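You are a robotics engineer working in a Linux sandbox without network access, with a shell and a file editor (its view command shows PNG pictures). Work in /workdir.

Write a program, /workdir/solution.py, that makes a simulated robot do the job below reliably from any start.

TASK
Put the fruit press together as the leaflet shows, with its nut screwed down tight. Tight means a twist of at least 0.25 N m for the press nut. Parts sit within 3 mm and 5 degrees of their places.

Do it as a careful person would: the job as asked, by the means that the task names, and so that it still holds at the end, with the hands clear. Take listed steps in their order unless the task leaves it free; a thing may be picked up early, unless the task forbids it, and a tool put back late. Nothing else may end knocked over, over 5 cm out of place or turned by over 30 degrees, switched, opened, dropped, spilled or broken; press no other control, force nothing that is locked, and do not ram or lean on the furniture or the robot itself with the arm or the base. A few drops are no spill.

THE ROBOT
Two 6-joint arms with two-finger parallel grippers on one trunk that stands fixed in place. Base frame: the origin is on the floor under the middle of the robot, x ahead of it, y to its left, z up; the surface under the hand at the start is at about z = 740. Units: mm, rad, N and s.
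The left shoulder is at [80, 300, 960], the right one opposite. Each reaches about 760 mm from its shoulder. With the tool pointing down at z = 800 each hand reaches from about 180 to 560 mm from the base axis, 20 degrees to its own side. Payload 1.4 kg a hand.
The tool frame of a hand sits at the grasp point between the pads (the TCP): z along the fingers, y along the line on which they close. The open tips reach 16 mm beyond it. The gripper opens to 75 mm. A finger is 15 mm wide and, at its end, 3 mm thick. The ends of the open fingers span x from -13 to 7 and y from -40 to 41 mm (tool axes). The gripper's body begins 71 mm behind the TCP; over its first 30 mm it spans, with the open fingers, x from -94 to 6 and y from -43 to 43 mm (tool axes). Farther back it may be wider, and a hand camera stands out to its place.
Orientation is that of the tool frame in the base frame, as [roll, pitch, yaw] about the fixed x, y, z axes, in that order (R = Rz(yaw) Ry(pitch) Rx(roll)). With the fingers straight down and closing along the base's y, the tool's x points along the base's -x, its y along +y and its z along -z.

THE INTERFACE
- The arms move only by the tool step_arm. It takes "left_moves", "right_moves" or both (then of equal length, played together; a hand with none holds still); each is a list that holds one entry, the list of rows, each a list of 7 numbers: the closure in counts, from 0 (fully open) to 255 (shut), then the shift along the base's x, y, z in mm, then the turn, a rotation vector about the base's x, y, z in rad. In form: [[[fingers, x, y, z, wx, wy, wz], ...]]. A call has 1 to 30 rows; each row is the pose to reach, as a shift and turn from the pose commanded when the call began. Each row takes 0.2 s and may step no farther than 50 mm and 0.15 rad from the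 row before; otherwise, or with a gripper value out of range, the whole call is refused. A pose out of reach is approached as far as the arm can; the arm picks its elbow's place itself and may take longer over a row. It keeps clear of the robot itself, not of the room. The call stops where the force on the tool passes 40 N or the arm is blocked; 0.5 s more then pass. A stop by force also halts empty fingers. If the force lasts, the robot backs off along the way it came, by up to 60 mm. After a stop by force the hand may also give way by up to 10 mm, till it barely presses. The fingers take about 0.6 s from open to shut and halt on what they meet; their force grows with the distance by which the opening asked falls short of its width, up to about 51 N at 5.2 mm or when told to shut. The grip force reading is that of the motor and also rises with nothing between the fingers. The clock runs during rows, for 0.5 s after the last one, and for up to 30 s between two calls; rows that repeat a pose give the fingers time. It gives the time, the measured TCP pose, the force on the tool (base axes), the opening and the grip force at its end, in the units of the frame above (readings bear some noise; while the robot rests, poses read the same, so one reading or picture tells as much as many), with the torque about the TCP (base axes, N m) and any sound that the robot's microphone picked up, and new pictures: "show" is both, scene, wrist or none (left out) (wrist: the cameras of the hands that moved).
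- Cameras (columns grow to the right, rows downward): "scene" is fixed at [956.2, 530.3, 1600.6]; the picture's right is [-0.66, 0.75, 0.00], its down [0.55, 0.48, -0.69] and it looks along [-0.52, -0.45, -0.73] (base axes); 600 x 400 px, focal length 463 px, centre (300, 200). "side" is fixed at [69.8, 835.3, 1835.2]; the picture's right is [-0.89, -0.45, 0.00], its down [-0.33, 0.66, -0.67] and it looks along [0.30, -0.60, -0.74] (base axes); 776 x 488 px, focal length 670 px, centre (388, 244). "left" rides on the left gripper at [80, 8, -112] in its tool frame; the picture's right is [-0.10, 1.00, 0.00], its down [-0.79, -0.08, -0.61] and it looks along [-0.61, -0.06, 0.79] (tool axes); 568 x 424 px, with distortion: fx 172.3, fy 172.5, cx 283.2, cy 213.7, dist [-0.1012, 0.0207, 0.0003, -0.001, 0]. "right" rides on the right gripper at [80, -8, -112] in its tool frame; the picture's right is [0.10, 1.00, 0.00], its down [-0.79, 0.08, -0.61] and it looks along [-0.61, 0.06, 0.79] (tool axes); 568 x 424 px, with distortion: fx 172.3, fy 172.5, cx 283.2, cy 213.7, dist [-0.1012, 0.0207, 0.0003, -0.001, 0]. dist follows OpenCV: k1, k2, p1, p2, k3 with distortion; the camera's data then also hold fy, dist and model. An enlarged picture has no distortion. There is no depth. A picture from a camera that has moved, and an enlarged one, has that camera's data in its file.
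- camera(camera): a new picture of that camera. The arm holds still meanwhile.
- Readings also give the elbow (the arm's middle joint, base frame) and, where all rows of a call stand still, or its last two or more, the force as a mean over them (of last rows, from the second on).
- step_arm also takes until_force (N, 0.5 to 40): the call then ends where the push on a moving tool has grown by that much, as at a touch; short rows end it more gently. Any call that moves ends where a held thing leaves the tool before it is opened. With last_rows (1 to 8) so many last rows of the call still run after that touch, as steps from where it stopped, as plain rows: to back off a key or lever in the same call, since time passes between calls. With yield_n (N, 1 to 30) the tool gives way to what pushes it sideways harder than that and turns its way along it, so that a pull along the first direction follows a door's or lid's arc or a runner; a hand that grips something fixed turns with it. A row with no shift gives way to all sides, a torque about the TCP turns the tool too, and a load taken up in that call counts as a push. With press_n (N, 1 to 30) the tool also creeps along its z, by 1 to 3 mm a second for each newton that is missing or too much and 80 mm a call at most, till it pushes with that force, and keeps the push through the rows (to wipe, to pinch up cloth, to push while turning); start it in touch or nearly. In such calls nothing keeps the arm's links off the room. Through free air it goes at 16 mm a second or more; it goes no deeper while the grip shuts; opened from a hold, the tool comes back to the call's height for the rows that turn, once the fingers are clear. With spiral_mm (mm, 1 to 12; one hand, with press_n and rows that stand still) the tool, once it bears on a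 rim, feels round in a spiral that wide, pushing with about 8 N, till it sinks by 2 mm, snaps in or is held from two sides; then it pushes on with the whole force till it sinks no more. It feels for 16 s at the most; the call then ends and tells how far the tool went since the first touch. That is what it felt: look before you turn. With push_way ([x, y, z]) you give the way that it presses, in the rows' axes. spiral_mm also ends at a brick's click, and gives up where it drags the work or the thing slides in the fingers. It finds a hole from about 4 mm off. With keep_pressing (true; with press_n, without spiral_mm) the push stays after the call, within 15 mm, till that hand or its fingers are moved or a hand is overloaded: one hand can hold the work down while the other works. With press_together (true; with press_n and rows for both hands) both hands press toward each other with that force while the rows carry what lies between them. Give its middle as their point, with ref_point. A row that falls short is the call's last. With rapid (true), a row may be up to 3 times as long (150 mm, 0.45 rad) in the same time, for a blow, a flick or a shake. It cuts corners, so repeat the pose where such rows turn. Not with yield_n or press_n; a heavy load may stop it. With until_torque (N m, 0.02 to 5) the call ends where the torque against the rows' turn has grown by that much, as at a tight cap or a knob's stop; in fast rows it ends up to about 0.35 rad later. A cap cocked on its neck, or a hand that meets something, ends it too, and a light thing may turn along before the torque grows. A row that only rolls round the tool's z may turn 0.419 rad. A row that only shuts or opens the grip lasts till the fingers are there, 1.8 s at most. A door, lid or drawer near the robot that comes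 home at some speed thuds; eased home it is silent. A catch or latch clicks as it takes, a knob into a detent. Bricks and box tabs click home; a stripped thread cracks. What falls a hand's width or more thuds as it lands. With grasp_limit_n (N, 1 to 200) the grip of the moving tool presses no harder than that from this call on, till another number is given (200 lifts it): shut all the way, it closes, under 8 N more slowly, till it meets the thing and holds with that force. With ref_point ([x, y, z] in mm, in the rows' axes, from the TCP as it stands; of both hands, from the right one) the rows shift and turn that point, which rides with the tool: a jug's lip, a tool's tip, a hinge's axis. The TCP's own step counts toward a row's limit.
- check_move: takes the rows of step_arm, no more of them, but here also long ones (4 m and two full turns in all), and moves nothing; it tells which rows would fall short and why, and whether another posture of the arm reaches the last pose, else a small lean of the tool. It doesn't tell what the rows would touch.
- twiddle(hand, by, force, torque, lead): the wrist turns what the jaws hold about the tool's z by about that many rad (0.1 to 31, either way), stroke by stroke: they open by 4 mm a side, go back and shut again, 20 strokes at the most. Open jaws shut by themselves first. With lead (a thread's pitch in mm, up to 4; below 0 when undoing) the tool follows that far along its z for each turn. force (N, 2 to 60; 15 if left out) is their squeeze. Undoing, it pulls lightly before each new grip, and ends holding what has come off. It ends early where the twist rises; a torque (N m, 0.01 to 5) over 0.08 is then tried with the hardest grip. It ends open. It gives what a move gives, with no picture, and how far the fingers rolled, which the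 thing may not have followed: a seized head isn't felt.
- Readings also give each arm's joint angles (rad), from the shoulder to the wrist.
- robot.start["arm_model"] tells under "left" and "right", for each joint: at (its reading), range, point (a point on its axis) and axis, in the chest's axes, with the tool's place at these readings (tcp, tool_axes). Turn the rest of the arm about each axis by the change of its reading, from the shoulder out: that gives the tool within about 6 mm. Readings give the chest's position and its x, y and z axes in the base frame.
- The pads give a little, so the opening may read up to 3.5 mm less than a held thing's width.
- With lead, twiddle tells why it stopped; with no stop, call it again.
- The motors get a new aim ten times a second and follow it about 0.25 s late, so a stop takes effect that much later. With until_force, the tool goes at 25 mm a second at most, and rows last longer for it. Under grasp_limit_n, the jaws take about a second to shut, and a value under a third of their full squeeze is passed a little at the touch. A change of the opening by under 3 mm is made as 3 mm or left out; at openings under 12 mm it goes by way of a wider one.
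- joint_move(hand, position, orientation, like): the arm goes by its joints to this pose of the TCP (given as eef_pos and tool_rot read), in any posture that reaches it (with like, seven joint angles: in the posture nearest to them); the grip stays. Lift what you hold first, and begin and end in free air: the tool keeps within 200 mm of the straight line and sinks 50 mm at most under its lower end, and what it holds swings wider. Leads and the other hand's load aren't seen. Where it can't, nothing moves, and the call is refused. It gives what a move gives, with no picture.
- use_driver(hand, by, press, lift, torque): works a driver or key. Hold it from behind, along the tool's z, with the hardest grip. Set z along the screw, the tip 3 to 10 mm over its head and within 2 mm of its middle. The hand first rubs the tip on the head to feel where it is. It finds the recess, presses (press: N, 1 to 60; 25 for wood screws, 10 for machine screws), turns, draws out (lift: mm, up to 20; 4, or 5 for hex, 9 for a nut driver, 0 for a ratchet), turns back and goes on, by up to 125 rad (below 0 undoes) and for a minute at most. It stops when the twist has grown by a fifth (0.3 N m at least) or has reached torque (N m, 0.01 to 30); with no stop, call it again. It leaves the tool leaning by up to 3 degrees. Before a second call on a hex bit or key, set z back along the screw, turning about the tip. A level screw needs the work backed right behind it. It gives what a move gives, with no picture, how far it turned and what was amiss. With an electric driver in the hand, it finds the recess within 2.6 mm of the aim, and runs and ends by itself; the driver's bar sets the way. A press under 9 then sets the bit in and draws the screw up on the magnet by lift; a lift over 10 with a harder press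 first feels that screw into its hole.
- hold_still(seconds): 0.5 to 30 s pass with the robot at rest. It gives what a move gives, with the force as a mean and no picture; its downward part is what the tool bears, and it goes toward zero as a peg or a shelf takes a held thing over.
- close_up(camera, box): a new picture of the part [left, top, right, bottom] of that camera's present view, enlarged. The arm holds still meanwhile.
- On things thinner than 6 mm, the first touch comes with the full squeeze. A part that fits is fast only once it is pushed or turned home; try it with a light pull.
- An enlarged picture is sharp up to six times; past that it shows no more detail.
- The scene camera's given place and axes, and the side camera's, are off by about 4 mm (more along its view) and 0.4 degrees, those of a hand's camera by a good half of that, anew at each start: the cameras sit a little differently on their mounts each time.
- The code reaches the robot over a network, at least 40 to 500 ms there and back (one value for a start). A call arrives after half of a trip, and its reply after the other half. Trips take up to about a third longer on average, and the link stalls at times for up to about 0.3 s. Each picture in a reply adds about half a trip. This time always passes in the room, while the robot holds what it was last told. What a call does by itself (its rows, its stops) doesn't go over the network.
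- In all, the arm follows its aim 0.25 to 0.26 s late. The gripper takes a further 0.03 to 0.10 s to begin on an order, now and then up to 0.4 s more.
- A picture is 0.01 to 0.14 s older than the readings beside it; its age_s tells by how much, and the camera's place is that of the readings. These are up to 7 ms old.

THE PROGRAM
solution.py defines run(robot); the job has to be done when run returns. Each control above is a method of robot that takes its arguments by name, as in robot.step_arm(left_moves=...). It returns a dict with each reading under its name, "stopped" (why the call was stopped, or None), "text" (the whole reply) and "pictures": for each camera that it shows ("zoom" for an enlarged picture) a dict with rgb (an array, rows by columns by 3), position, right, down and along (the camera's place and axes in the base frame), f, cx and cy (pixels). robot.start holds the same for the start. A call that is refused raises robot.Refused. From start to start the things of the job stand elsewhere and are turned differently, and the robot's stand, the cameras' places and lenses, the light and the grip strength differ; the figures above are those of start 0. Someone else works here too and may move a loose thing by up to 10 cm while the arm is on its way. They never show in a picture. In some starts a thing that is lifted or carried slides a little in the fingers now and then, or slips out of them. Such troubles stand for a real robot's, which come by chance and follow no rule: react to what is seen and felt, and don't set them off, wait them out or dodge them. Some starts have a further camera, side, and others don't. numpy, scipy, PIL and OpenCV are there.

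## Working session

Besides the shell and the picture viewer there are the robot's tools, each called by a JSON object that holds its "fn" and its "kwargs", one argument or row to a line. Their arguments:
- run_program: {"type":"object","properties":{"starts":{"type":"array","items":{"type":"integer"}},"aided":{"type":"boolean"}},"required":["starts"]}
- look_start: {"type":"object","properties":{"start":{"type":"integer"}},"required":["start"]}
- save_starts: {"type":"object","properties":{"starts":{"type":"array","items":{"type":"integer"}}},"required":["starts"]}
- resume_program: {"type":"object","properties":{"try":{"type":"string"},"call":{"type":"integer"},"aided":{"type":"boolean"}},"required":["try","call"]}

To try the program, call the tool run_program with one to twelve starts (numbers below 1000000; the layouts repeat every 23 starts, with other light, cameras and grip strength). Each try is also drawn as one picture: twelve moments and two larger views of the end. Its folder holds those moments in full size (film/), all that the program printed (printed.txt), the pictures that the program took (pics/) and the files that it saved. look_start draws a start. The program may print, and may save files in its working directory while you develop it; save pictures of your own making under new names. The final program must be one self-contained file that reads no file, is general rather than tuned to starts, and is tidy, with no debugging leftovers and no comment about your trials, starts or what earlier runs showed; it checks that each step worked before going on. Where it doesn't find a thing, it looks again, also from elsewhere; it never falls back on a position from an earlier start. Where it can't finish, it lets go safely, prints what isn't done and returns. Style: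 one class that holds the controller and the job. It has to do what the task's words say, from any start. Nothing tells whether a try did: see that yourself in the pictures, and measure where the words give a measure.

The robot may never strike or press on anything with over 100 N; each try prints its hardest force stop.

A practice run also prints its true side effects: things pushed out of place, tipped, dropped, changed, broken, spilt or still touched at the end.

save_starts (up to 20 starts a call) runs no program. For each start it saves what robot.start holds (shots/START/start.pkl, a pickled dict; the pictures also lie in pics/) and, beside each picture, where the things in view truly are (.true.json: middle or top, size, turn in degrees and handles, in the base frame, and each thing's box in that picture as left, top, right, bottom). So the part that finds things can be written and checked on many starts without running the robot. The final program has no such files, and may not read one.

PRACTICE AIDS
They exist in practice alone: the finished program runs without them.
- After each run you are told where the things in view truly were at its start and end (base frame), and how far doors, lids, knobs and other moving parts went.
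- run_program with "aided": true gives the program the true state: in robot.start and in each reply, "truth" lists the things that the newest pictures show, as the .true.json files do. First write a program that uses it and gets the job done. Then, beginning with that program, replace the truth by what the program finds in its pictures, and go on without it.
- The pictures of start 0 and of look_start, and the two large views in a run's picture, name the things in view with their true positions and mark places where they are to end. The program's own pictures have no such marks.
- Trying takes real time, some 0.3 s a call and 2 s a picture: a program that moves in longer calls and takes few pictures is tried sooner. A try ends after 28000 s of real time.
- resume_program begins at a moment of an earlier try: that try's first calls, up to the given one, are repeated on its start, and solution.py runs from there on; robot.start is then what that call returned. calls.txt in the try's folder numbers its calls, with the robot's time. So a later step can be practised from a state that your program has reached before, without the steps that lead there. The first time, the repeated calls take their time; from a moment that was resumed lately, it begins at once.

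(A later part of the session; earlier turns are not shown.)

```bash
cd /workdir && wc -l src/* dev/* && ls runs | tail -30
```

```text
   196 src/a_geo.py
   157 src/b_solid.py
   210 src/c_parts.py
   197 src/d_vision.py
   372 src/e_job.py
   281 src/f_job.py
    48 dev/ba.py
     6 dev/build.sh
    31 dev/calib.py
    71 dev/dims.py
    26 dev/e1.py
    42 dev/e2.py
    19 dev/e3.py
    29 dev/e4.py
    53 dev/exp_base.py
    22 dev/fake.py
    46 dev/fit0.py
    15 dev/grid.py
   108 dev/kin.py
    10 dev/load.py
     4 dev/load2.py
    16 dev/mont.py
    33 dev/off.py
    35 dev/shapes0.py
    14 dev/t1.py
    22 dev/t2.py
     5 dev/t3.py
    14 dev/t4.py
    30 dev/t5.py
    16 dev/t6.py
    19 dev/t7.py
    42 dev/tools.py
    14 dev/u1.py
    19 dev/u2.py
    31 dev/u3.py
    10 dev/u4.py
    20 dev/u5.py
    38 dev/u6.py
    11 dev/u7.py
    22 dev/u8.py
    33 dev/u9.py
    17 dev/v1.py
     8 dev/v2.py
     6 dev/v3.py
    12 dev/v4.py
    19 dev/v5.py
   229 dev/vis.py
   156 dev/wrap.py
  2834 total
002_start0
003_start0
003_start1
003_start12
003_start15
003_start3
003_start9
004_start0
004_start12
004_start3
005_start0
005_start12
005_start3
006_start12
007_start0
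007_start3
008_start0
008_start1
008_start10
008_start11
008_start13
008_start14
008_start2
008_start4
008_start5
008_start6
008_start7
008_start8
```

```bash
cd /workdir && cat src/a_geo.py src/b_solid.py
```

```text
"""Assembles the fruit press as its leaflet shows and screws its nut down tight.

Every part is found by fitting its model to the edges in the pictures. The bolted base is the landmark against which
the arms and cameras are calibrated. Lengths are in mm, angles in rad, poses are 4 x 4 matrices in the base frame.
"""
from functools import cache
from itertools import product
from types import SimpleNamespace

import cv2
import numpy as np
from scipy.optimize import linear_sum_assignment
from scipy.spatial.transform import Rotation

BENCH_Z = 740.0
UP = np.array([0.0, 0.0, 1.0])


# ---------------------------------------------------------------------------------------------------- geometry

def unit(v):
    v = np.asarray(v, float)
    return v / np.maximum(np.linalg.norm(v, axis=-1, keepdims=True), 1e-12)


def rot(v):
    angle = np.linalg.norm(v)
    x, y, z = np.divide(v, max(angle, 1e-12))
    K = np.array([[0, -z, y], [z, 0, -x], [-y, x, 0]])
    return np.eye(3) + np.sin(angle) * K + (1 - np.cos(angle)) * K @ K


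def rotvec(R):
    return Rotation.from_matrix(R).as_rotvec()


def about(axis, angle):
    """Turns about the x, y or z axis (0, 1, 2); the angle may be an array."""
    R = np.zeros(np.shape(angle) + (3, 3))
    i, j = (axis + 1) % 3, (axis + 2) % 3
    R[..., axis, axis] = 1
    R[..., i, i] = R[..., j, j] = np.cos(angle)
    R[..., j, i] = np.sin(angle)
    R[..., i, j] = -R[..., j, i]
    return R


def pose(p=(0, 0, 0), R=np.eye(3)):
    T = np.zeros(np.broadcast_shapes(np.shape(p)[:-1], np.shape(R)[:-2]) + (4, 4))
    T[..., :3, :3], T[..., :3, 3], T[..., 3, 3] = R, p, 1
    return T


def standing(x=0.0, y=0.0, z=0.0, yaw=0.0):
    return pose([x, y, z], about(2, yaw))


def inv(T):
    return pose(-T[:3, :3].T @ T[:3, 3], T[:3, :3].T)


def apply(T, points):
    return np.asarray(points, float) @ T[:3, :3].T + T[:3, 3]


def shifted(T, shift):
    return pose(shift) @ T


def twist(T, x):
    """T shifted by x[:3] and turned by x[3:] about its own origin, in base axes."""
    return pose(T[:3, 3] + x[:3], rot(x[3:]) @ T[:3, :3])


def offset(T, origin):
    """The twist that takes origin to T."""
    return np.r_[T[:3, 3] - origin[:3, 3], rotvec(T[:3, :3] @ origin[:3, :3].T)]


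def between(start, end, mm, rad):
    """Poses on the straight way from start (left out) to end, in steps of at most that size."""
    way = offset(end, start)
    count = int(max(np.linalg.norm(way[:3]) / mm, np.linalg.norm(way[3:]) / rad)) + 1
    return [twist(start, way * (k + 1) / count) for k in range(count)]


def yaw_of(T):
    return np.arctan2(T[1, 0], T[0, 0])


def tilt_of(T):
    return np.arccos(np.clip(T[2, 2], -1, 1))


def doubt(shift, rise, tilt, turn):
    """Covariance of a pose from its spreads in the plane, in height, in tilt and about the vertical."""
    return np.diag(np.square([shift, shift, rise, tilt, tilt, turn]))


# -------------------------------------------------------------------------------------------------------- arms

SIDE = {'left': 1.0, 'right': -1.0}
SHOULDER = {hand: np.array([60, 300 * side, 960]) for hand, side in SIDE.items()}
UPPER_ARM, FOREARM, WRIST = 264.0, 252.23, 74.0
TCP_FROM_WRIST = np.array([44.0, 0.0, 166.3])
DOWNWARD = np.diag([-1.0, 1.0, -1.0])
JOINT_LOW = np.array([-2.5, -1.536, 0.5, -1.536, -1.536, -2.059])
JOINT_HIGH = np.array([2.5, 2.059, 3.054, 1.536, 1.536, 2.059])
GRAVITY = np.array([0, 0, -9.81])
STIFFNESS = np.array([80.0, 80.0, 80.0, 10.0, 10.0, 10.0])  # N m / rad
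LAG = np.radians([0.43, 0.85, 0.28, 0.25, 0.37, 0.38])  # how far each joint trails its aim, by friction and play
LAG_ONSET = np.radians([0.07, 0.05, 0.25, 0.25, 0.13, 0.15])  # the travel over which half of that builds up
LEVERS = np.array([500.0, 500.0, 400.0, 250.0, 250.0, 250.0])  # mm of way that a rad of each joint counts for


def chain(hand, q, stretch=(0.0, 0.0)):
    """Tool pose, a point on each joint's axis, and the axes; q may hold many postures."""
    q = np.moveaxis(q, -1, 0)
    turn = about(2, q[0])
    out, across = turn[..., 0], turn[..., 1]

    def link(length, rise):
        return length * (np.cos(rise)[..., None] * out + np.sin(rise)[..., None] * UP)

    lean = np.pi - q[1] - q[2] - q[3]
    shoulder = SHOULDER[hand] + 20 * out
    elbow = shoulder + link(UPPER_ARM + stretch[0], np.pi / 2 - q[1])
    hinge = elbow + link(FOREARM + stretch[1], 1.811 - q[1] - q[2])
    wrist = hinge + link(WRIST, lean - np.pi / 2)
    leaned = turn @ about(1, -lean)
    R = leaned @ about(0, q[4]) @ about(2, q[5]) @ DOWNWARD
    points = np.stack([shoulder - 20 * out, shoulder, elbow, hinge, wrist, wrist], -2)
    axes = np.stack([turn[..., 2], across, across, across, leaned[..., 0], -R[..., 2]], -2)
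    return pose(wrist + R @ TCP_FROM_WRIST, R), points, axes


def forward(hand, q):
    return chain(hand, q)[0]


def inverse(hand, T):
    """Joint angles for tool poses; a pose out of reach gives a stretched arm."""
    R = T[..., :3, :3]
    wrist = T[..., :3, 3] - R @ TCP_FROM_WRIST - SHOULDER[hand]
    turn = np.arctan2(wrist[..., 1], wrist[..., 0])
    M = about(2, -turn) @ R @ DOWNWARD
    lean = np.arctan2(-M[..., 0, 2], M[..., 2, 2])
    x = np.hypot(wrist[..., 0], wrist[..., 1]) - 20 - WRIST * np.sin(lean)
    z = wrist[..., 2] + WRIST * np.cos(lean)
    straightness = (x * x + z * z - UPPER_ARM ** 2 - FOREARM ** 2) / (2 * UPPER_ARM * FOREARM)
    bend = np.arccos(np.clip(straightness, -1, 1))
    rise = np.arctan2(z, x) + np.arctan2(FOREARM * np.sin(bend), UPPER_ARM + FOREARM * np.cos(bend))
    q1, q2 = np.pi / 2 - rise, 1.811 - np.pi / 2 + bend
    return np.stack([turn, q1, q2, np.pi - q1 - q2 - lean, np.arcsin(np.clip(-M[..., 1, 2], -1, 1)),
                     np.arctan2(M[..., 1, 0], M[..., 1, 1])], -1)


def room(q):
    """How far a posture stays within the joints' ranges."""
    return np.minimum(q - JOINT_LOW, JOINT_HIGH - q).min(-1)


def joint_torques(hand, q, point, force):
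    """Torques (N m) that a force at a point on the tool puts on the joints."""
    _, points, axes = chain(hand, q)
    return (np.cross(point - points, force) * axes).sum(1) / 1000


def weight_torques(hand, q, load):
    """Torques of the arm's own weight and of a load (kg) in its fingers."""
    T, points, axes = chain(hand, q)
    centres = [points[1:3].mean(0), points[2:4].mean(0), points[3:5].mean(0), points[4],
               apply(T, [-44, 0, -100]), T[:3, 3]]
    masses = np.array([1.47, 0.98, 0.47, 0.4, 0.75, load])
    carried = np.array([1, 2, 3, 4, 5, 5])[:, None] >= np.arange(6)
    moments = (np.cross(np.array(centres)[:, None] - points, GRAVITY) * axes).sum(-1) / 1000
    return masses @ (moments * carried)


# What parts the true tool from the read one: the joints' offsets, their sag under weight, their play, the links'
# lengths, the shoulder's place, the camera's seat, and a rest that holds only near the place where it was seen.
ARM_TYPICAL = np.r_[np.zeros(6), np.radians([0.04, 0.03, 0.25, 0.9]), np.radians([0.2, 0.05, 0.04]), np.zeros(17)]
ARM_SPREAD = np.r_[np.radians([0.7, 0.8, 0.8, 2.5, 2.5, 3.5]), np.radians([0.04, 0.06, 0.1, 0.3]),
                   np.radians([0.05, 0.04, 0.03]), [1.5, 1.5], [6.0, 4.0, 3.0], [2.0, 2.0, 4.0], np.radians([0.25] * 3),
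                   [0.5] * 3, np.radians([0.1] * 3)]
SEAT, REST = slice(18, 24), slice(24, 30)

# All that is learnt from the landmark: its own pose, the scene camera's error and each arm's errors.
PRESS, SCENE, ARM = slice(0, 3), slice(3, 9), {'left': slice(9, 39), 'right': slice(39, 69)}


def true_tool(hand, q, aim, load, errors):
    angles = q + errors[:6]
    angles[1:5] += errors[6:10] * weight_torques(hand, q, load)[1:5]
    angles[[0, 4, 5]] -= errors[10:13] * np.tanh((aim - q)[[0, 4, 5]] / 0.003)
    return twist(shifted(chain(hand, angles, errors[13:15])[0], errors[15:18]), errors[REST])


# ------------------------------------------------------------------------------------------------------ shapes

# How each material's upper face looks against the bench: log brightness, log red/green, log green/blue.
BENCH, RED, OAK, BEECH, PINE, STEEL, IRON, RUBBER = range(8)
LOOKS = np.array([[0, 0, 0], [-0.45, 1.3, 0.1], [0.1, 0.42, 0.33], [0.35, 0.38, 0.5], [0.4, 0.2, 0.5],
                  [0.6, 0, 0.05], [-0.6, 0, 0], [-0.6, 0, 0]])
CHANNELS = np.array([[0.3, 0.6, 0.1], [1, -1, 0], [0, 1, -1]])
TRUST = np.array([1.0, 4.0, 3.0])


def new_shape(corners=(), planes=(), looks=(), marks=(), mark_looks=(), rods=()):
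    """Convex solids (corners, planes, looks), marks on their edges (place, tangent, the two faces' normals) and
    places on round sides (rods), whose outline depends on the eye."""
    return SimpleNamespace(corners=list(corners), planes=list(planes), looks=list(looks), rods=list(rods),
                           marks=np.reshape(marks, (-1, 4, 3)), mark_looks=np.array(mark_looks, int), packed=None)


def join(shapes):
    return new_shape(**{key: [item for shape in shapes for item in getattr(shape, key)]
                        for key in ('corners', 'planes', 'looks', 'marks', 'mark_looks', 'rods')})


def moved(shape, T):
    R, p = T[:3, :3], T[:3, 3]
    marks = shape.marks @ R.T
    marks[:, 0] += p
    planes = [np.column_stack([f[:, :3] @ R.T, f[:, 3] + f[:, :3] @ R.T @ p]) for f in shape.planes]
    return new_shape([apply(T, c) for c in shape.corners], planes, shape.looks, marks, shape.mark_looks,
                     [(T @ rod[0],) + rod[1:] for rod in shape.rods])


def mirrored(shape):
    return moved(shape, np.diag([1.0, -1.0, 1.0, 1.0]))


def around(shape, count):
    return join([moved(shape, standing(yaw=2 * np.pi * k / count)) for k in range(count)])


def plain(shape):
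    return new_shape(shape.corners, shape.planes, shape.looks)


def only_marks(shape, keep=slice(None)):
    return new_shape(marks=shape.marks[keep], mark_looks=shape.mark_looks[keep])


def level(xy, z):
    return np.column_stack([xy, np.full(len(xy), float(z))])


def rect(x0, x1, y0, y1, inset=0.0):
    return [(x0 + inset, y0 + inset), (x1 - inset, y0 + inset), (x1 - inset, y1 - inset), (x0 + inset, y1 - inset)]


def loft(rings, look, step=3.0):
    """A convex solid through stacked counter-clockwise polygons."""
    rings = np.array(rings, float)
    n = rings.shape[1]
    after = np.roll(rings, -1, 1)
    sides = unit(np.cross(after[:-1] - rings[1:], after[1:] - rings[:-1]))
    low, high = (unit(np.cross(r - r.mean(0), np.roll(r, -1, 0) - r.mean(0)).sum(0)) for r in (rings[0], rings[-1]))
    bands = np.concatenate([np.tile(-low, (1, n, 1)), sides, np.tile(high, (1, n, 1))])
    normals = np.vstack([-low, high, sides.reshape(-1, 3)])
    normals = normals[np.sort(np.unique(normals.round(3) + 0.0, axis=0, return_index=True)[1])]
    edges = [(rings[k, i], after[k, i], bands[k, i], bands[k + 1, i]) for k in range(len(rings)) for i in range(n)]
    edges += [(rings[k, i], rings[k + 1, i], sides[k, i - 1], sides[k, i]) for k in range(len(sides)) for i in range(n)]
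    marks = []
    for a, b, n1, n2 in edges:
        count = int(np.linalg.norm(b - a) / step + 0.4) if n1 @ n2 < 0.97 else 0
        marks += [[a + (b - a) * (j + 0.7) / (count + 0.4), unit(b - a), n1, n2] for j in range(count)]
    corners = rings.reshape(-1, 3)
    planes = np.column_stack([normals, (corners @ normals.T).max(0)])
    return new_shape([corners], [planes], [look], marks, [look] * len(marks))


def box(x0, x1, y0, y1, z0, z1, look, top=None, foot=None, step=3.0):
    """A box; top and foot are (inset, height) of the bevels there."""
    rings = [(foot[0], z0), (0, z0 + foot[1])] if foot else [(0, z0)]
    rings += [(0, z1 - top[1]), (top[0], z1)] if top else [(0, z1)]
    return loft([level(rect(x0, x1, y0, y1, inset), z) for inset, z in rings], look, step)


def lathe(profile, look, span=(0, 2 * np.pi), step=3.0):
    """A convex (radius, height) outline, counter-clockwise, turned about z."""
    profile = np.array(profile, float)
    run = np.roll(profile, -1, 0) - profile
    out = unit(np.column_stack([run[:, 1], -run[:, 0]]))
    arc = span[1] - span[0]

    def turned(rz, a):
        return np.stack(np.broadcast_arrays(rz[..., 0] * np.cos(a), rz[..., 0] * np.sin(a), rz[..., 1]), -1)

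    if profile[:, 0].min() > 0:
        cuts = np.linspace(*span, int(arc * np.sqrt(profile[:, 0].max()) / 1.7) + 2)
        solids = [[turned(profile, b), turned(profile, a)] for a, b in zip(cuts, cuts[1:])]
    else:
        solids = [[turned(p, np.linspace(0, 2 * np.pi, 16, endpoint=False)) for p in profile if p[0] > 0]]
    marks, rods = [], []
    for i, p in enumerate(profile):
        count = int(p[0] * arc / step)
        a = span[0] + arc * (np.arange(count) + 0.5) / max(count, 1)
        marks += list(np.stack([turned(p, a), turned(np.array([1.0, 0]), a + np.pi / 2),
                                turned(out[i - 1], a), turned(out[i], a)], 1))
        count = int(np.linalg.norm(run[i]) / step + 0.4) if out[i, 0] > 0.3 else 0
        rods += [(np.eye(4), p + run[i] * (j + 0.7) / (count + 0.4), out[i], look) for j in range(count)]
    return join([loft(rings, look, np.inf) for rings in solids]
                + [new_shape(marks=marks, mark_looks=[look] * len(marks), rods=rods)])


def packed(shape):
    """The solids of a shape as arrays: faces, middles and bounding radii."""
    if shape.packed is None:
        most = max(len(f) for f in shape.planes)
        faces = np.array([np.vstack([f] + [f[:1]] * (most - len(f))) for f in shape.planes])
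        middles = np.array([(c.min(0) + c.max(0)) / 2 for c in shape.corners])
        radii = np.array([np.linalg.norm(c - m, axis=1).max() for c, m in zip(shape.corners, middles)])
        shape.packed = faces, middles, radii
    return shape.packed


def cast(shape, eye, rays):
    """Distance, face normal and look of what unit rays from the eye first hit."""
    faces, middles, radii = packed(shape)
    reach, normal, look = np.full(len(rays), np.inf), np.zeros((len(rays), 3)), np.zeros(len(rays), int)
    to = middles - eye
    i, k = np.nonzero((to ** 2).sum(1) - np.maximum(rays @ to.T, 0) ** 2 < radii ** 2)
    if len(i):
        slope = np.einsum('nfc,nc->nf', faces[k, :, :3], rays[i])
        slope[np.abs(slope) < 1e-9] = 1e-9
        t = (faces[:, :, 3] - faces[:, :, :3] @ eye)[k] / slope
        enter = np.where(slope < 0, t, -np.inf)
        face, enter = enter.argmax(1), enter.max(1)
        hits = np.nonzero((enter > 0) & (enter < np.where(slope > 0, t, np.inf).min(1)))[0]
        hits = hits[np.argsort(-enter[hits])]
        reach[i[hits]], normal[i[hits]] = enter[hits], faces[k[hits], face[hits], :3]
        look[i[hits]] = np.array(shape.looks)[k[hits]]
    return reach, normal, look


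def marks_from(shape, eye):
    """The edge marks of a shape, with those on the outlines of its round sides as seen from the eye."""
    marks, looks = [shape.marks], list(shape.mark_looks)
    for T, (r, z), (nr, nz), look in shape.rods:
        e = (eye - T[:3, 3]) @ T[:3, :3]
        swing = np.arccos(np.clip((r * nr + (z - e[2]) * nz) / (nr * np.hypot(e[0], e[1]) + 1e-9), -1, 1))
        for way in (1, -1):
            a, b = np.arctan2(e[1], e[0]) + way * swing, way * 0.3
            mark = np.array([[r * np.cos(a), r * np.sin(a), z], [-nz * np.cos(a), -nz * np.sin(a), nr],
                             [nr * np.cos(a - b), nr * np.sin(a - b), nz], [nr * np.cos(a + b), nr * np.sin(a + b), nz]])
            mark = mark @ T[:3, :3].T
            mark[0] += T[:3, 3]
            marks.append(mark[None])
            looks.append(look)
    return np.concatenate(marks), np.array(looks, int)
```

```bash
cd /workdir && cat src/c_parts.py
```

```text
# ------------------------------------------------------------------------------------------------------- parts
# A part's origin lies under its middle, on what it stands on. The base's x points away from its spout.

FLOOR, WALL_TOP, SPINDLE_TOP = 46.1, 66.7, 166.5
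PLATE_TOP = FLOOR + 22
BLOCK_TOP = PLATE_TOP + 66
STAVE_TOP = FLOOR + 100
RACK_SLOTS = 42.0 * np.arange(-2, 3)
PAD, FINGERTIP = np.array([-2.0, 0, 9]), np.array([(-6, 0, 16), (6.5, 0, 16)])  # in the tool frame


def drum(radius, z0, z1, look=BENCH):
    return plain(lathe([(0, z0), (radius, z0), (radius, z1), (0, z1)], look))


def base_shape():
    wall = lathe([(95.2, FLOOR), (98.5, 42.3), (100.5, 42.3), (102.33, 66.1), (98.1, 66.1)], RED, (-2.977, 2.977), 4)
    outer = (wall.marks[:, 0, 2] > 60) | (np.hypot(*wall.marks[:, 0, :2].T) > 100)
    pocket = join([box(57.87, 61.91, -11, 11, FLOOR, WALL_TOP, RED), box(72.42, 77.56, -11, 11, FLOOR, WALL_TOP, RED)])
    divider = loft([level([(65.6, -3.5), (74.05, -6.1), (74.05, 6.1), (65.6, 3.5)], z) for z in (FLOOR, 66.9)], RED)
    foot = box(95, 126.1, -13.6, 13.6, 0, 6.4, RED)
    half = join([box(-135.3, -98, 15.73, 19.44, FLOOR, 66, RED), box(-112.95, -109.05, 11, 15.73, FLOOR, 65.1, RED),
                 box(-121.8, -117.85, 11, 15.73, FLOOR, 65.1, RED), box(-2, 2, 8.9, 58, FLOOR, 54.2, RED)])
    return join([plain(wall), only_marks(wall, outer), drum(100, 42.3, FLOOR, RED), half, mirrored(half),
                 box(-135.3, -95, -19.3, 19.3, 42.3, FLOOR, RED),
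                 around(join([moved(pocket, standing(yaw=np.pi / 10)), divider]), 10),
                 around(join([plain(foot), only_marks(foot, foot.marks[:, 0, 0] > 110)]), 3), drum(8.16, FLOOR, 100.7, RED),
                 lathe([(0, 100.7), (8.16, 100.7), (8.16, 164.1), (4.4, SPINDLE_TOP), (0, SPINDLE_TOP)], STEEL)])


def plate_shape():
    angles = np.arccos(3 / 56) * np.linspace(-1, 1, 31)
    arc = list(56.1 * np.column_stack([np.cos(angles), np.sin(angles)]))

    def slab(outline, step=np.inf):
        return loft([level(outline, 0), level(outline, 22)], OAK, step)

    side = join([slab([(3, 10), (55, 10)] + arc[18::2]), box(5, 28, 39.1, 46.1, 22, 29.7, OAK, top=(2, 2))])
    return join([only_marks(slab(arc + [(3.1, 9.9), (9.8, 9.9), (9.8, -9.9), (3.1, -9.9)], 3.0)), side, mirrored(side),
                 slab([(9.8, -10), (55, -10), (56, 0), (55, 10), (9.8, 10)]), box(16, 49.8, -12.1, 12.1, 22, 42, OAK)])


def rack_shape():
    ends = zip([-101.8, *(RACK_SLOTS + 5.9)], [*(RACK_SLOTS - 5.9), 101.8])
    return join([box(-101.8, 101.8, -30, 30, 0, 7, PINE, step=4)] + [box(a, b, -30, 30, 7, 27.4, PINE) for a, b in ends])


def holder_shape():
    return join([box(-20.7, 20.7, -25, 25, 0, 7, PINE), around(box(2.9, 20.7, -25, 25, 7, 17.5, PINE), 2)])


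def hoop_shape():
    lip = lathe([(63, 20), (79.5, 20), (79.5, 23), (63, 23)], STEEL, step=5)
    shown = (lip.marks[:, 0, 2] > 22) | (np.hypot(*lip.marks[:, 0, :2].T) < 64)
    return join([plain(lip), only_marks(lip, shown), plain(lathe([(76.5, 0), (79.5, 0), (79.5, 20), (76.5, 20)], STEEL))])


def collar_shape():
    return join([lathe([(8.73, 0), (18.05, 0), (18.05, 16), (8.73, 16)], IRON),
                 lathe([(17, 0), (28.05, 0), (28.05, 8.9), (17, 8.9)], IRON)])


def nut_shape():
    bar = moved(lathe([(0, 14), (3.5, 14), (3.5, 60), (0, 60)], STEEL, step=5), pose([0, 0, 30], about(1, np.pi / 2)))
    return join([lathe([(0, 0), (17, 0), (17, 36.6), (13, 40.8), (0, 40.8)], RED, step=2), around(bar, 2)])


def tool_turn(yaw, lean):
    """The tool pointing down, leaned forward about its closing line, then turned about the vertical."""
    return about(2, yaw) @ about(1, -np.asarray(lean)) @ DOWNWARD


def grip_table(grips):
    """Tool poses in a part's frame, their widths, and how little each is liked. Each entry of grips holds the yaw of
    the closing line, the width, places of the pads and heights of the fingertips."""
    tools, widths, costs = [], [], []
    for rank, (closing, width, places, heights) in enumerate(grips):
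        for yaw, lean, xy, height in product((closing - np.pi / 2, closing + np.pi / 2), np.radians(range(-40, 61, 5)),
                                             places, heights):
            R = tool_turn(yaw, lean)
            tools.append(pose(np.r_[xy - (R @ PAD)[:2], height - (FINGERTIP @ R.T)[:, 2].min()], R))
            widths.append(width)
            costs.append(0.8 * lean ** 2 + 0.01 * np.linalg.norm(xy - np.mean(places, 0)) + 0.04 * (height - heights[0])
                         + 0.3 * rank)
    return SimpleNamespace(tools=np.array(tools), widths=np.array(widths), costs=np.array(costs))


def kind(name, shape, turns, solid=None, mass=0.0, grips=(), approach=(), fits=None):
    """A kind of part. turns, fits: how often in a full turn it looks alike, and fits its place. solid: what stands in
    the hand's way. approach: the stops (aside along its x, height) on the way into its place, the last one just over
    its guides."""
    solid = solid or plain(shape)
    skin = np.vstack([shape.marks[:, 0]] + solid.corners)
    skin = skin[np.unique((skin / 9).round(), axis=0, return_index=True)[1]]
    return SimpleNamespace(name=name, shape=shape, turns=turns, fits=fits or turns, solid=solid, skin=skin, mass=mass,
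                           grips=grip_table(grips), approach=np.array([(x, 0, z) for x, z in approach], float),
                           middle=(skin.min(0) + skin.max(0)) / 2, size=np.linalg.norm(np.ptp(skin, axis=0)) / 2)


def loaded(stand, part, places):
    """A stand with the parts in it, as one thing to look for."""
    pieces = [(stand, np.eye(4))] + [(part, T) for T in places]
    whole = kind(part.name, join([moved(piece.shape, T) for piece, T in pieces]), stand.turns, stand.solid)
    whole.pieces = pieces
    return whole


def likes(T, turns):
    return T @ pose(R=about(2, 2 * np.pi * np.arange(turns) / turns))


def along_y(*ys):
    return [(0, y) for y in ys]


BASE = kind('base', base_shape(), 1, join([drum(103, 41, 68), drum(8.3, 68, SPINDLE_TOP), box(-136, -95, -20, 20, 41, 66.5, RED),
                                           around(join([box(80, 105, -14, 14, 0, 41, RED), box(95, 127, -14, 14, 0, 12, RED)]), 3)]))
RACK = kind('rack', rack_shape(), 2, box(-102, 102, -30, 30, 0, 28, PINE))
HOLDER = kind('holder', holder_shape(), 2, box(-21, 21, -25, 25, 0, 18, PINE))
STRAINER = kind('strainer', box(-1.6, 1.6, -14.9, 14.9, 0, 36, STEEL, step=2), 2, mass=0.02,
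                grips=[(0, 3, along_y(-4, 0, 4), [23.5])], approach=[(0, 34), (0, 23)])
PLATE = kind('half plate', plate_shape(), 1, mass=0.08, approach=[(12, 40), (0, 25)],
             grips=[(np.pi / 2, 24, [(x, 0) for x in (24, 28, 33, 38, 42)], [25, 29]),
                    (0, 34, [(33, y) for y in (-8, -4, 0, 4, 8)], [25, 29])])
BLOCK = kind('block', box(-12, 12, -40.1, 40.1, 0, 66, BEECH), 2, mass=0.09, approach=[(8, 34), (0.5, 12)],
             grips=[(0, 24, along_y(-31, -27, -22, -12, 0, 12, 22, 27, 31), [42, 48])])
STAVE = kind('stave', box(-5.05, 5.05, -16.5, 16.5, 0, 100, OAK, top=(1.8, 2), foot=(1.8, 2)), 2, mass=0.025,
             grips=[(0, 10, along_y(-6, -3, 0, 3, 6), [76, 80]), (np.pi / 2, 33, [(0, 0)], [78, 84])],
             approach=[(0, 36), (0, 24)])
HOOP = kind('hoop', hoop_shape(), 36, mass=0.35, grips=[(0, 18, [(70.5, 0)], [4, 8])], approach=[(0, 36), (0, 25)])
COLLAR = kind('collar', collar_shape(), 24, join([drum(28, 0, 9), drum(18, 9, 16)]), 0.2,
              grips=[(0, 56, along_y(-3, 0, 3), [0.8])], approach=[(0, 48), (0, 37)])
NUT = kind('nut', nut_shape(), 2, join([drum(17, 0, 41), box(-60, 60, -5, 5, 25, 35, STEEL)]), 0.25,
           grips=[(np.pi / 2, 34, [(0, 0)], [14])], approach=[(0, 30), (0, 20)], fits=24)

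# Stands, with the places of what they hold at the start.
STANDS = [(RACK, STAVE, [standing(x, 0, 8) for x in RACK_SLOTS]), (HOLDER, STRAINER, [standing(z=8)])]
TRUNK = join([drum(50, 0, 900), plain(box(-130, 130, -380, 380, 0, 180, BENCH))])
LEAFLET_ZONE = loft([level(rect(190, 500, -320, 230), 0), level(rect(350, 400, -320, 230), 250)], BENCH, np.inf)

# The leaflet's steps: each part and its place on the base.
STAVE_ANGLES = np.radians([18, -18, 54, -54, -90, 90, 126, -126, 162, -162])
STEPS = ([(STRAINER, standing(-115.4, 0, FLOOR))]
         + [(PLATE, standing(0, 0, FLOOR, yaw)) for yaw in (0, np.pi)]
         + [(BLOCK, standing(yaw=yaw) @ standing(25.5, 0, PLATE_TOP)) for yaw in (np.pi / 2, -np.pi / 2)]
         + [(STAVE, standing(yaw=yaw) @ standing(67.2, 0, FLOOR)) for yaw in STAVE_ANGLES]
         + [(HOOP, standing(z=STAVE_TOP - 20)), (COLLAR, standing(z=BLOCK_TOP)), (NUT, standing(z=BLOCK_TOP + 16))])


# ----------------------------------------------------------------------------------------------------- gripper

# A finger's sections in the tool frame: z, back x, front x, inner y and outer y (from the pad's face).
FINGER = np.array([(16, -7.4, 5.8, 0.4, 2.2), (10, -9.6, 6.5, 0, 3.4), (-2, -20.5, 5.4, 0.2, 5.9),
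                   (-20, -36.1, 7.8, 1.3, 8.8), (-42, -57.6, 6.6, 3.0, 19.5), (-60, -94, 7, 3, 25)])


@cache
def gripper_shape(opening):
    rings = [level(rect(back, front, opening / 2 + inner, opening / 2 + outer), z) for z, back, front, inner, outer in FINGER]
    finger = join([loft([rings[i + 1], rings[i]], RUBBER, 2.0) for i in range(len(rings) - 1)])
    finger = join([plain(finger), only_marks(finger, (np.abs(finger.marks[:, 1, 2]) > 0.1) & (finger.marks[:, 0, 2] > -30))])
    return join([finger, mirrored(finger), plain(box(-94, 8, -64, 64, -88, -57, RUBBER))])


@cache
def gripper_balls(opening):
    """Balls (x, y, z, radius) that fill the gripper and its camera."""
    balls = []
    for z in (14.7, 11.5, 8, 4, 0, -4, -8.5, -13, -18, -24, -31, -39, -49):
        radius = np.interp(-z, [-16, 9, 25, 36, 46], [2.4, 7, 13, 18, 25]) / 2
        back = np.interp(-z, [-16, 4, 20, 34, 41, 49], [-6, -20, -35, -50, -60, -90])
        xs = np.linspace(7 - radius, back + 1.3 * radius, int((7 - back) / max(3.5, 1.3 * radius)) + 1)
        balls += [(x, side * (opening / 2 + radius), z, radius) for x in xs for side in (1, -1)]
    balls += [(x, y, -73, 14) for x in (-83, -63, -44, -24, -4) for y in (-33, -11, 11, 33)]
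    balls += [(-44, 0, -100, 32), (-44, 0, -130, 32), (-44, 0, -170, 42), (-82, 0, -97, 17), (86, 0, -118, 20)]
    return np.array(balls + [(x, 0, -121, 9) for x in range(-10, 70, 14)])


def placed_balls(tools, balls):
    return balls[:, :3] @ tools[:, :3, :3].transpose(0, 2, 1) + tools[:, None, :3, 3]


def clearance(centres, radii, obstacles, far=30.0):
    """For each set of balls (sets x balls x 3), its least distance to the bench and to the (solid, pose) pairs."""
    x, y, z = np.moveaxis(centres, -1, 0).copy()
    least, reach = (z - BENCH_Z - radii).min(1, initial=far), radii + far
    west, east, south, north, under = x - reach, x + reach, y - reach, y + reach, z - reach
    for solid, T in obstacles:
        corners = apply(T, np.vstack(solid.corners))
        low, high = corners.min(0), corners.max(0)
        sets, balls = np.nonzero((under < high[2]) & (east > low[0]) & (west < high[0]) & (north > low[1]) & (south < high[1]))
        if len(sets):
            local = ((centres[sets, balls] - T[:3, 3]) @ T[:3, :3]).T
            gaps = np.min([(faces[:, :3] @ local - faces[:, 3:]).max(0) for faces in solid.planes], 0)
            np.minimum.at(least, sets, gaps - radii[balls])
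    return least


def arm_shape(hand, q):
    """Rough solids for an arm's links, as they hide things from the scene camera."""
    T, points, axes = chain(hand, q)
    ends = [*points[1:5], apply(T, [-44, 0, -88])]
    links = []
    for a, b, across in zip(ends, ends[1:], [*axes[1:4], T[:3, 1]]):
        along = unit(b - a)
        link = plain(box(-42, 42, -42, 42, -30, np.linalg.norm(b - a) + 10, RUBBER, step=np.inf))
        links.append(moved(link, pose(a, np.column_stack([np.cross(across, along), across, along]))))
    return join(links)
```

```bash
cd /workdir && cat src/d_vision.py
```

```text
# ------------------------------------------------------------------------------------------------------ vision

def new_view(picture):
    """A picture as a pinhole view: colours, lens and the camera's pose."""
    rgb, f = picture['rgb'], picture['f']
    centre = np.array([picture['cx'], picture['cy']]) - 0.5
    if picture.get('dist') is not None:
        lens, straight = (np.array([[f, 0, centre[0]], [0, fy, centre[1]], [0, 0, 1]]) for fy in (picture['fy'], f))
        rgb = cv2.undistort(rgb, lens, np.array(picture['dist'], float), None, straight)
    axes = Rotation.from_matrix(np.column_stack([picture['right'], picture['down'], picture['along']])).as_matrix()
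    return SimpleNamespace(rgb=cv2.GaussianBlur(rgb.astype(np.float32), (0, 0), 0.7), f=f, centre=centre,
                           size=np.array(rgb.shape[1::-1]), camera=pose(picture['position'], axes), slopes={},
                           screens=[])


def project(view, points):
    P = apply(inv(view.camera), points)
    return view.centre + view.f * P[..., :2] / np.maximum(P[..., 2:], 1e-3), P[..., 2]


def sample(image, uv):
    flat = uv.reshape(-1, 2).astype(np.float32)
    padded = np.vstack([flat, np.zeros((1000 - len(flat) % 1000, 2), np.float32)]).reshape(-1, 1000, 2)
    got = cv2.remap(image, padded, None, cv2.INTER_LINEAR, borderMode=cv2.BORDER_REPLICATE)
    return got.reshape(-1, *image.shape[2:])[:len(flat)].reshape(uv.shape[:-1] + image.shape[2:])


def visible_edges(view, shape, T, others):
    """The marks of a shape at T that the view shows among other (shape, pose) pairs, each with its place in the
    picture, the way out across it, and the change of colour to be expected that way."""
    eye, R = view.camera[:3, 3], T[:3, :3]
    marks, looks = marks_from(shape, apply(inv(T), eye))
    P, tangent, n1, n2 = apply(T, marks[:, 0]), marks[:, 1] @ R.T, marks[:, 2] @ R.T, marks[:, 3] @ R.T
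    ray = unit(P - eye)
    f1, f2 = -(n1 * ray).sum(1), -(n2 * ray).sum(1)
    swap = (f2 > f1)[:, None]
    n1, n2, f1, f2 = np.where(swap, n2, n1), np.where(swap, n1, n2), np.maximum(f1, f2), np.minimum(f1, f2)
    uv, depth = project(view, P)
    keep = (f1 > 0.02) & (depth > 20) & (uv > 4).all(1) & (uv < view.size - 5).all(1)
    keep &= (np.abs((tangent * ray).sum(1)) < 0.97) & (((n1 * n2).sum(1) < 0.8) | (f2 < 0))
    index = np.nonzero(keep)[0]
    P, uv, tangent, n1, n2, f2, ray, looks = (a[keep] for a in (P, uv, tangent, n1, n2, f2, ray, looks))
    beyond = np.cross(tangent, n1)
    across = unit(np.cross(tangent, ray))
    across *= np.sign((across * beyond).sum(1) * (beyond * n2).sum(1))[:, None]
    aim = P + 0.5 * np.where((f2 > 0)[:, None], unit(n1 + n2), across) - eye
    length, aim = np.linalg.norm(aim, axis=1), unit(aim)
    reach = np.maximum((BENCH_Z - eye[2]) / np.minimum(aim[:, 2], -1e-6), length)
    normal, look = np.tile(UP, (len(P), 1)), np.full(len(P), BENCH)
    for other, S in [(shape, T)] + others + view.screens:
        t, n, seen = cast(other, (eye - S[:3, 3]) @ S[:3, :3], aim @ S[:3, :3])
        nearer = t < reach
        reach[nearer], normal[nearer], look[nearer] = t[nearer], n[nearer] @ S[:3, :3].T, seen[nearer]
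    crease = f2 > 0.03
    normal[crease], look[crease] = n2[crease], looks[crease]
    change = LOOKS[look] - LOOKS[looks]
    change[:, 0] += 0.6 * (np.maximum(normal[:, 2], -0.3) - np.maximum(n1[:, 2], -0.3))
    strength = np.sqrt(change ** 2 @ TRUST)
    keep = (reach > length - np.where(crease, 0.3, 1.6)) & (strength > 0.2)
    index, P, uv, across, tangent, change, strength = (a[keep] for a in (index, P, uv, across, tangent, change, strength))
    way = unit(project(view, P + 0.5 * tangent)[0] - uv)[:, ::-1] * [1, -1]
    way *= np.sign((way * (project(view, P + 0.5 * across)[0] - uv)).sum(1, keepdims=True))
    return SimpleNamespace(index=index, local=marks[index, 0], uv=uv, way=way,
                           weights=change * TRUST / (strength * (0.1 + 0.15 * strength))[:, None])


def pixel_motion(view, points, origin):
    """How points move in the picture (n x 2 x 6) when they are twisted about the origin."""
    Q = apply(inv(view.camera), points)
    slant = np.concatenate([np.tile(np.eye(2), (len(Q), 1, 1)), -(Q[:, :2] / Q[:, 2:])[..., None]], 2)
    shift = slant @ view.camera[:3, :3].T * (view.f / Q[:, 2])[:, None, None]
    return np.concatenate([shift, np.cross((points - origin)[:, None], shift)], 2)


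def edge_peaks(view, edges, span):
    """Places within span pixels across each edge that show its change of colour, and how well (0 to 1)."""
    way = edges.way[:, None]
    line = edges.uv[:, None] + np.arange(-span - 2, span + 3)[:, None] * way
    colours = sum(sample(view.rgb, line + s * way[..., ::-1] * [1, -1]) for s in (-2, 0, 2)) / 3
    mean = cv2.blur(colours, (13, 1), borderType=cv2.BORDER_REPLICATE)[:, 1:-1] + 12
    slope = np.einsum('nkc,nc->nk', (colours[:, 2:] - colours[:, :-2]) / mean, edges.weights @ CHANNELS)
    a, b, c = slope[:, :-2], slope[:, 1:-1], slope[:, 2:]
    places = np.arange(-span, span + 1) + np.clip(0.5 * (a - c) / np.minimum(a - 2 * b + c, -1e-6), -0.5, 0.5)
    return places, np.where((b >= a) & (b > c) & (b > 0.15), b ** 2 / (b ** 2 + 0.5), 0)


def nearest_peaks(places, scores, expected, spread):
    weights = scores * np.exp(-0.5 * ((places - expected[:, None]) / spread) ** 2)
    total = weights.sum(1)
    return (weights * places).sum(1) / np.maximum(total, 1e-9), total / (total + 0.15)


def agreement(view, edges, uv, blur):
    """For each placing uv (placings x marks x 2) of the edges, how well the blurred picture bears them out."""
    if blur not in view.slopes:
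        shades = cv2.GaussianBlur(np.log(view.rgb + 12) @ CHANNELS.T.astype(np.float32), (0, 0), blur)
        view.slopes[blur] = [cv2.Sobel(shades, -1, 1 - k, k) * (blur / 8) for k in (0, 1)]
    slope = sum(np.einsum('pnc,nc->pn', sample(view.slopes[blur][k], uv), edges.weights * edges.way[:, k:k + 1])
                for k in (0, 1))
    slope = np.maximum(slope, 0) ** 2
    return (slope / (slope + 0.5)).mean(1)


def thinned(edges, most):
    keep = np.linspace(0, len(edges.uv) - 1, min(most, len(edges.uv))).astype(int)
    return SimpleNamespace(**{key: value[keep] for key, value in vars(edges).items()})


def rough_fit(views, shape, T, cov, others):
    """The likeliest pose of a shape within its doubt, by trying many in ever narrower rounds."""
    root = np.linalg.cholesky(cov)
    seen = [(view, thinned(visible_edges(view, shape, T, others), 200)) for view in views]
    seen = [(view, e, pixel_motion(view, apply(T, e.local), T[:3, 3]) @ root) for view, e in seen if len(e.uv) > 5]
    if not seen:
        return T
    pixels = np.concatenate([motion.reshape(-1, 6) for _, _, motion in seen])
    power, ways = np.linalg.eigh(pixels.T @ pixels * 2 / len(pixels))
    power = np.sqrt(np.maximum(power, 1e-9))
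    rng = np.random.default_rng(0)
    best = np.zeros((1, 6))
    for blur, reach in ((8, np.inf), (4, 8), (2, 4)) if power.max() > 16 else ((4, np.inf), (2, 4)):
        draws = rng.normal(size=(3000 if reach == np.inf else 1200, 6)) * np.minimum(1.3, reach / power) @ ways.T
        draws = np.vstack([best, best[rng.integers(len(best), size=len(draws))] + draws])
        scores = sum(agreement(view, e, e.uv + np.einsum('nak,pk->pna', motion, draws), blur)
                     for view, e, motion in seen) / len(seen) - 0.003 * (draws ** 2).sum(1)
        best = draws[np.argsort(-scores)[:20]]
    return twist(T, root @ best[0])


def fit(views, shape, prior, cov, others, rough=True):
    """Fits a shape to the edges in the views. Gives its pose, what the edges tell about that pose (information), the
    share of its marks that they bear out (support) and the count of those in view."""
    T = rough_fit(views, shape, prior, cov, others) if rough else prior
    stiffness = np.linalg.inv(cov)
    information, support = np.zeros((6, 6)), np.zeros(0)
    for span, spreads in ((12, (5, 4, 3)), (7, (3, 2, 2)), (4, (1.5, 1.2, 1.2, 1.2))):
        seen = [(view, visible_edges(view, shape, T, others)) for view in views]
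        seen = [(view, e, edge_peaks(view, e, span)) for view, e in seen if len(e.uv) > 3]
        for spread in np.repeat(spreads, 2) if seen else ():
            rows, misses, support = [], [], []
            for view, e, peaks in seen:
                points = apply(T, e.local)
                expected = ((project(view, points)[0] - e.uv) * e.way).sum(1)
                found, weight = nearest_peaks(*peaks, expected, spread)
                rows.append(np.einsum('na,nak->nk', e.way, pixel_motion(view, points, T[:3, 3])))
                misses.append(found - expected)
                support.append(weight)
            rows, misses, support = np.vstack(rows), np.concatenate(misses), np.concatenate(support)
            weighted = rows.T * support / (2 * spread) ** 2
            information = weighted @ rows
            T = twist(T, np.linalg.solve(information + stiffness, 1.3 * weighted @ misses - stiffness @ offset(T, prior)))
    return SimpleNamespace(pose=T, information=information, support=support.sum() / (len(support) + 3),
                           count=len(support))


def in_frame(view, points):
    uv, depth = project(view, points)
    return (depth > 20) & (uv > 0).all(-1) & (uv < view.size).all(-1)


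def colour_match(view, shape, T, shifts):
    """For each shift of a shape, the share of its solids at which the view shows their colour."""
    probes = slice(None, None, len(shape.looks) // 12 + 1)
    tints = LOOKS[shape.looks, 1:][probes]
    seen = sample(view.tints, project(view, apply(T, packed(shape)[1][probes]) + shifts[:, None])[0])
    return (np.linalg.norm(seen - tints, axis=2) < np.maximum(0.65 * np.linalg.norm(tints, axis=1), 0.22)).mean(1)


def search(views, part, rest, places, most):
    """Likely poses of a part that rests (a pose on the bench) at any turn near one of the places, the best first."""
    count = int(np.ceil(2 * np.pi * part.size / part.turns / 15))
    cells = np.unique(places // 180, axis=0, return_inverse=True)[1].ravel()
    for view in views:
        view.tints = cv2.blur(np.log(view.rgb + 8) @ CHANNELS[1:].T.astype(np.float32), (3, 3))
        view.tints -= np.median(sample(view.tints, project(view, places)[0]), 0).clip(-0.15, 0.15)
    found = []
    for cell, yaw in product(np.unique(cells), 2 * np.pi / part.turns * np.arange(count) / count):
        T, shifts = standing(yaw=yaw) @ rest, places[cells == cell]
        scores = np.zeros(len(shifts))
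        for view in views:
            match = colour_match(view, part.shape, T, shifts) * in_frame(view, apply(T, part.middle) + shifts)
            keep = match > 0.55
            if keep.any():
                near = shifts[keep].mean(0)
                edges = thinned(visible_edges(view, part.shape, shifted(T, near), []), 90)
                if len(edges.uv) > 10:
                    blur = np.clip(round(4 * view.f / np.linalg.norm(near - view.camera[:3, 3])), 2, 8)
                    uv = project(view, apply(T, edges.local) + shifts[keep][:, None])[0]
                    scores[keep] += agreement(view, edges, uv, blur) * match[keep]
        found += [(scores[i], shifted(T, shifts[i])) for i in np.argsort(-scores)[:6] if scores[i] > 0]
    poses = []
    for score, T in sorted(found, key=lambda item: -item[0]):
        if len(poses) < most and all(np.linalg.norm(offset(T, other) * [1, 1, 1, 50, 50, 50]) > 16 for other in poses):
            poses.append(T)
    return poses
```

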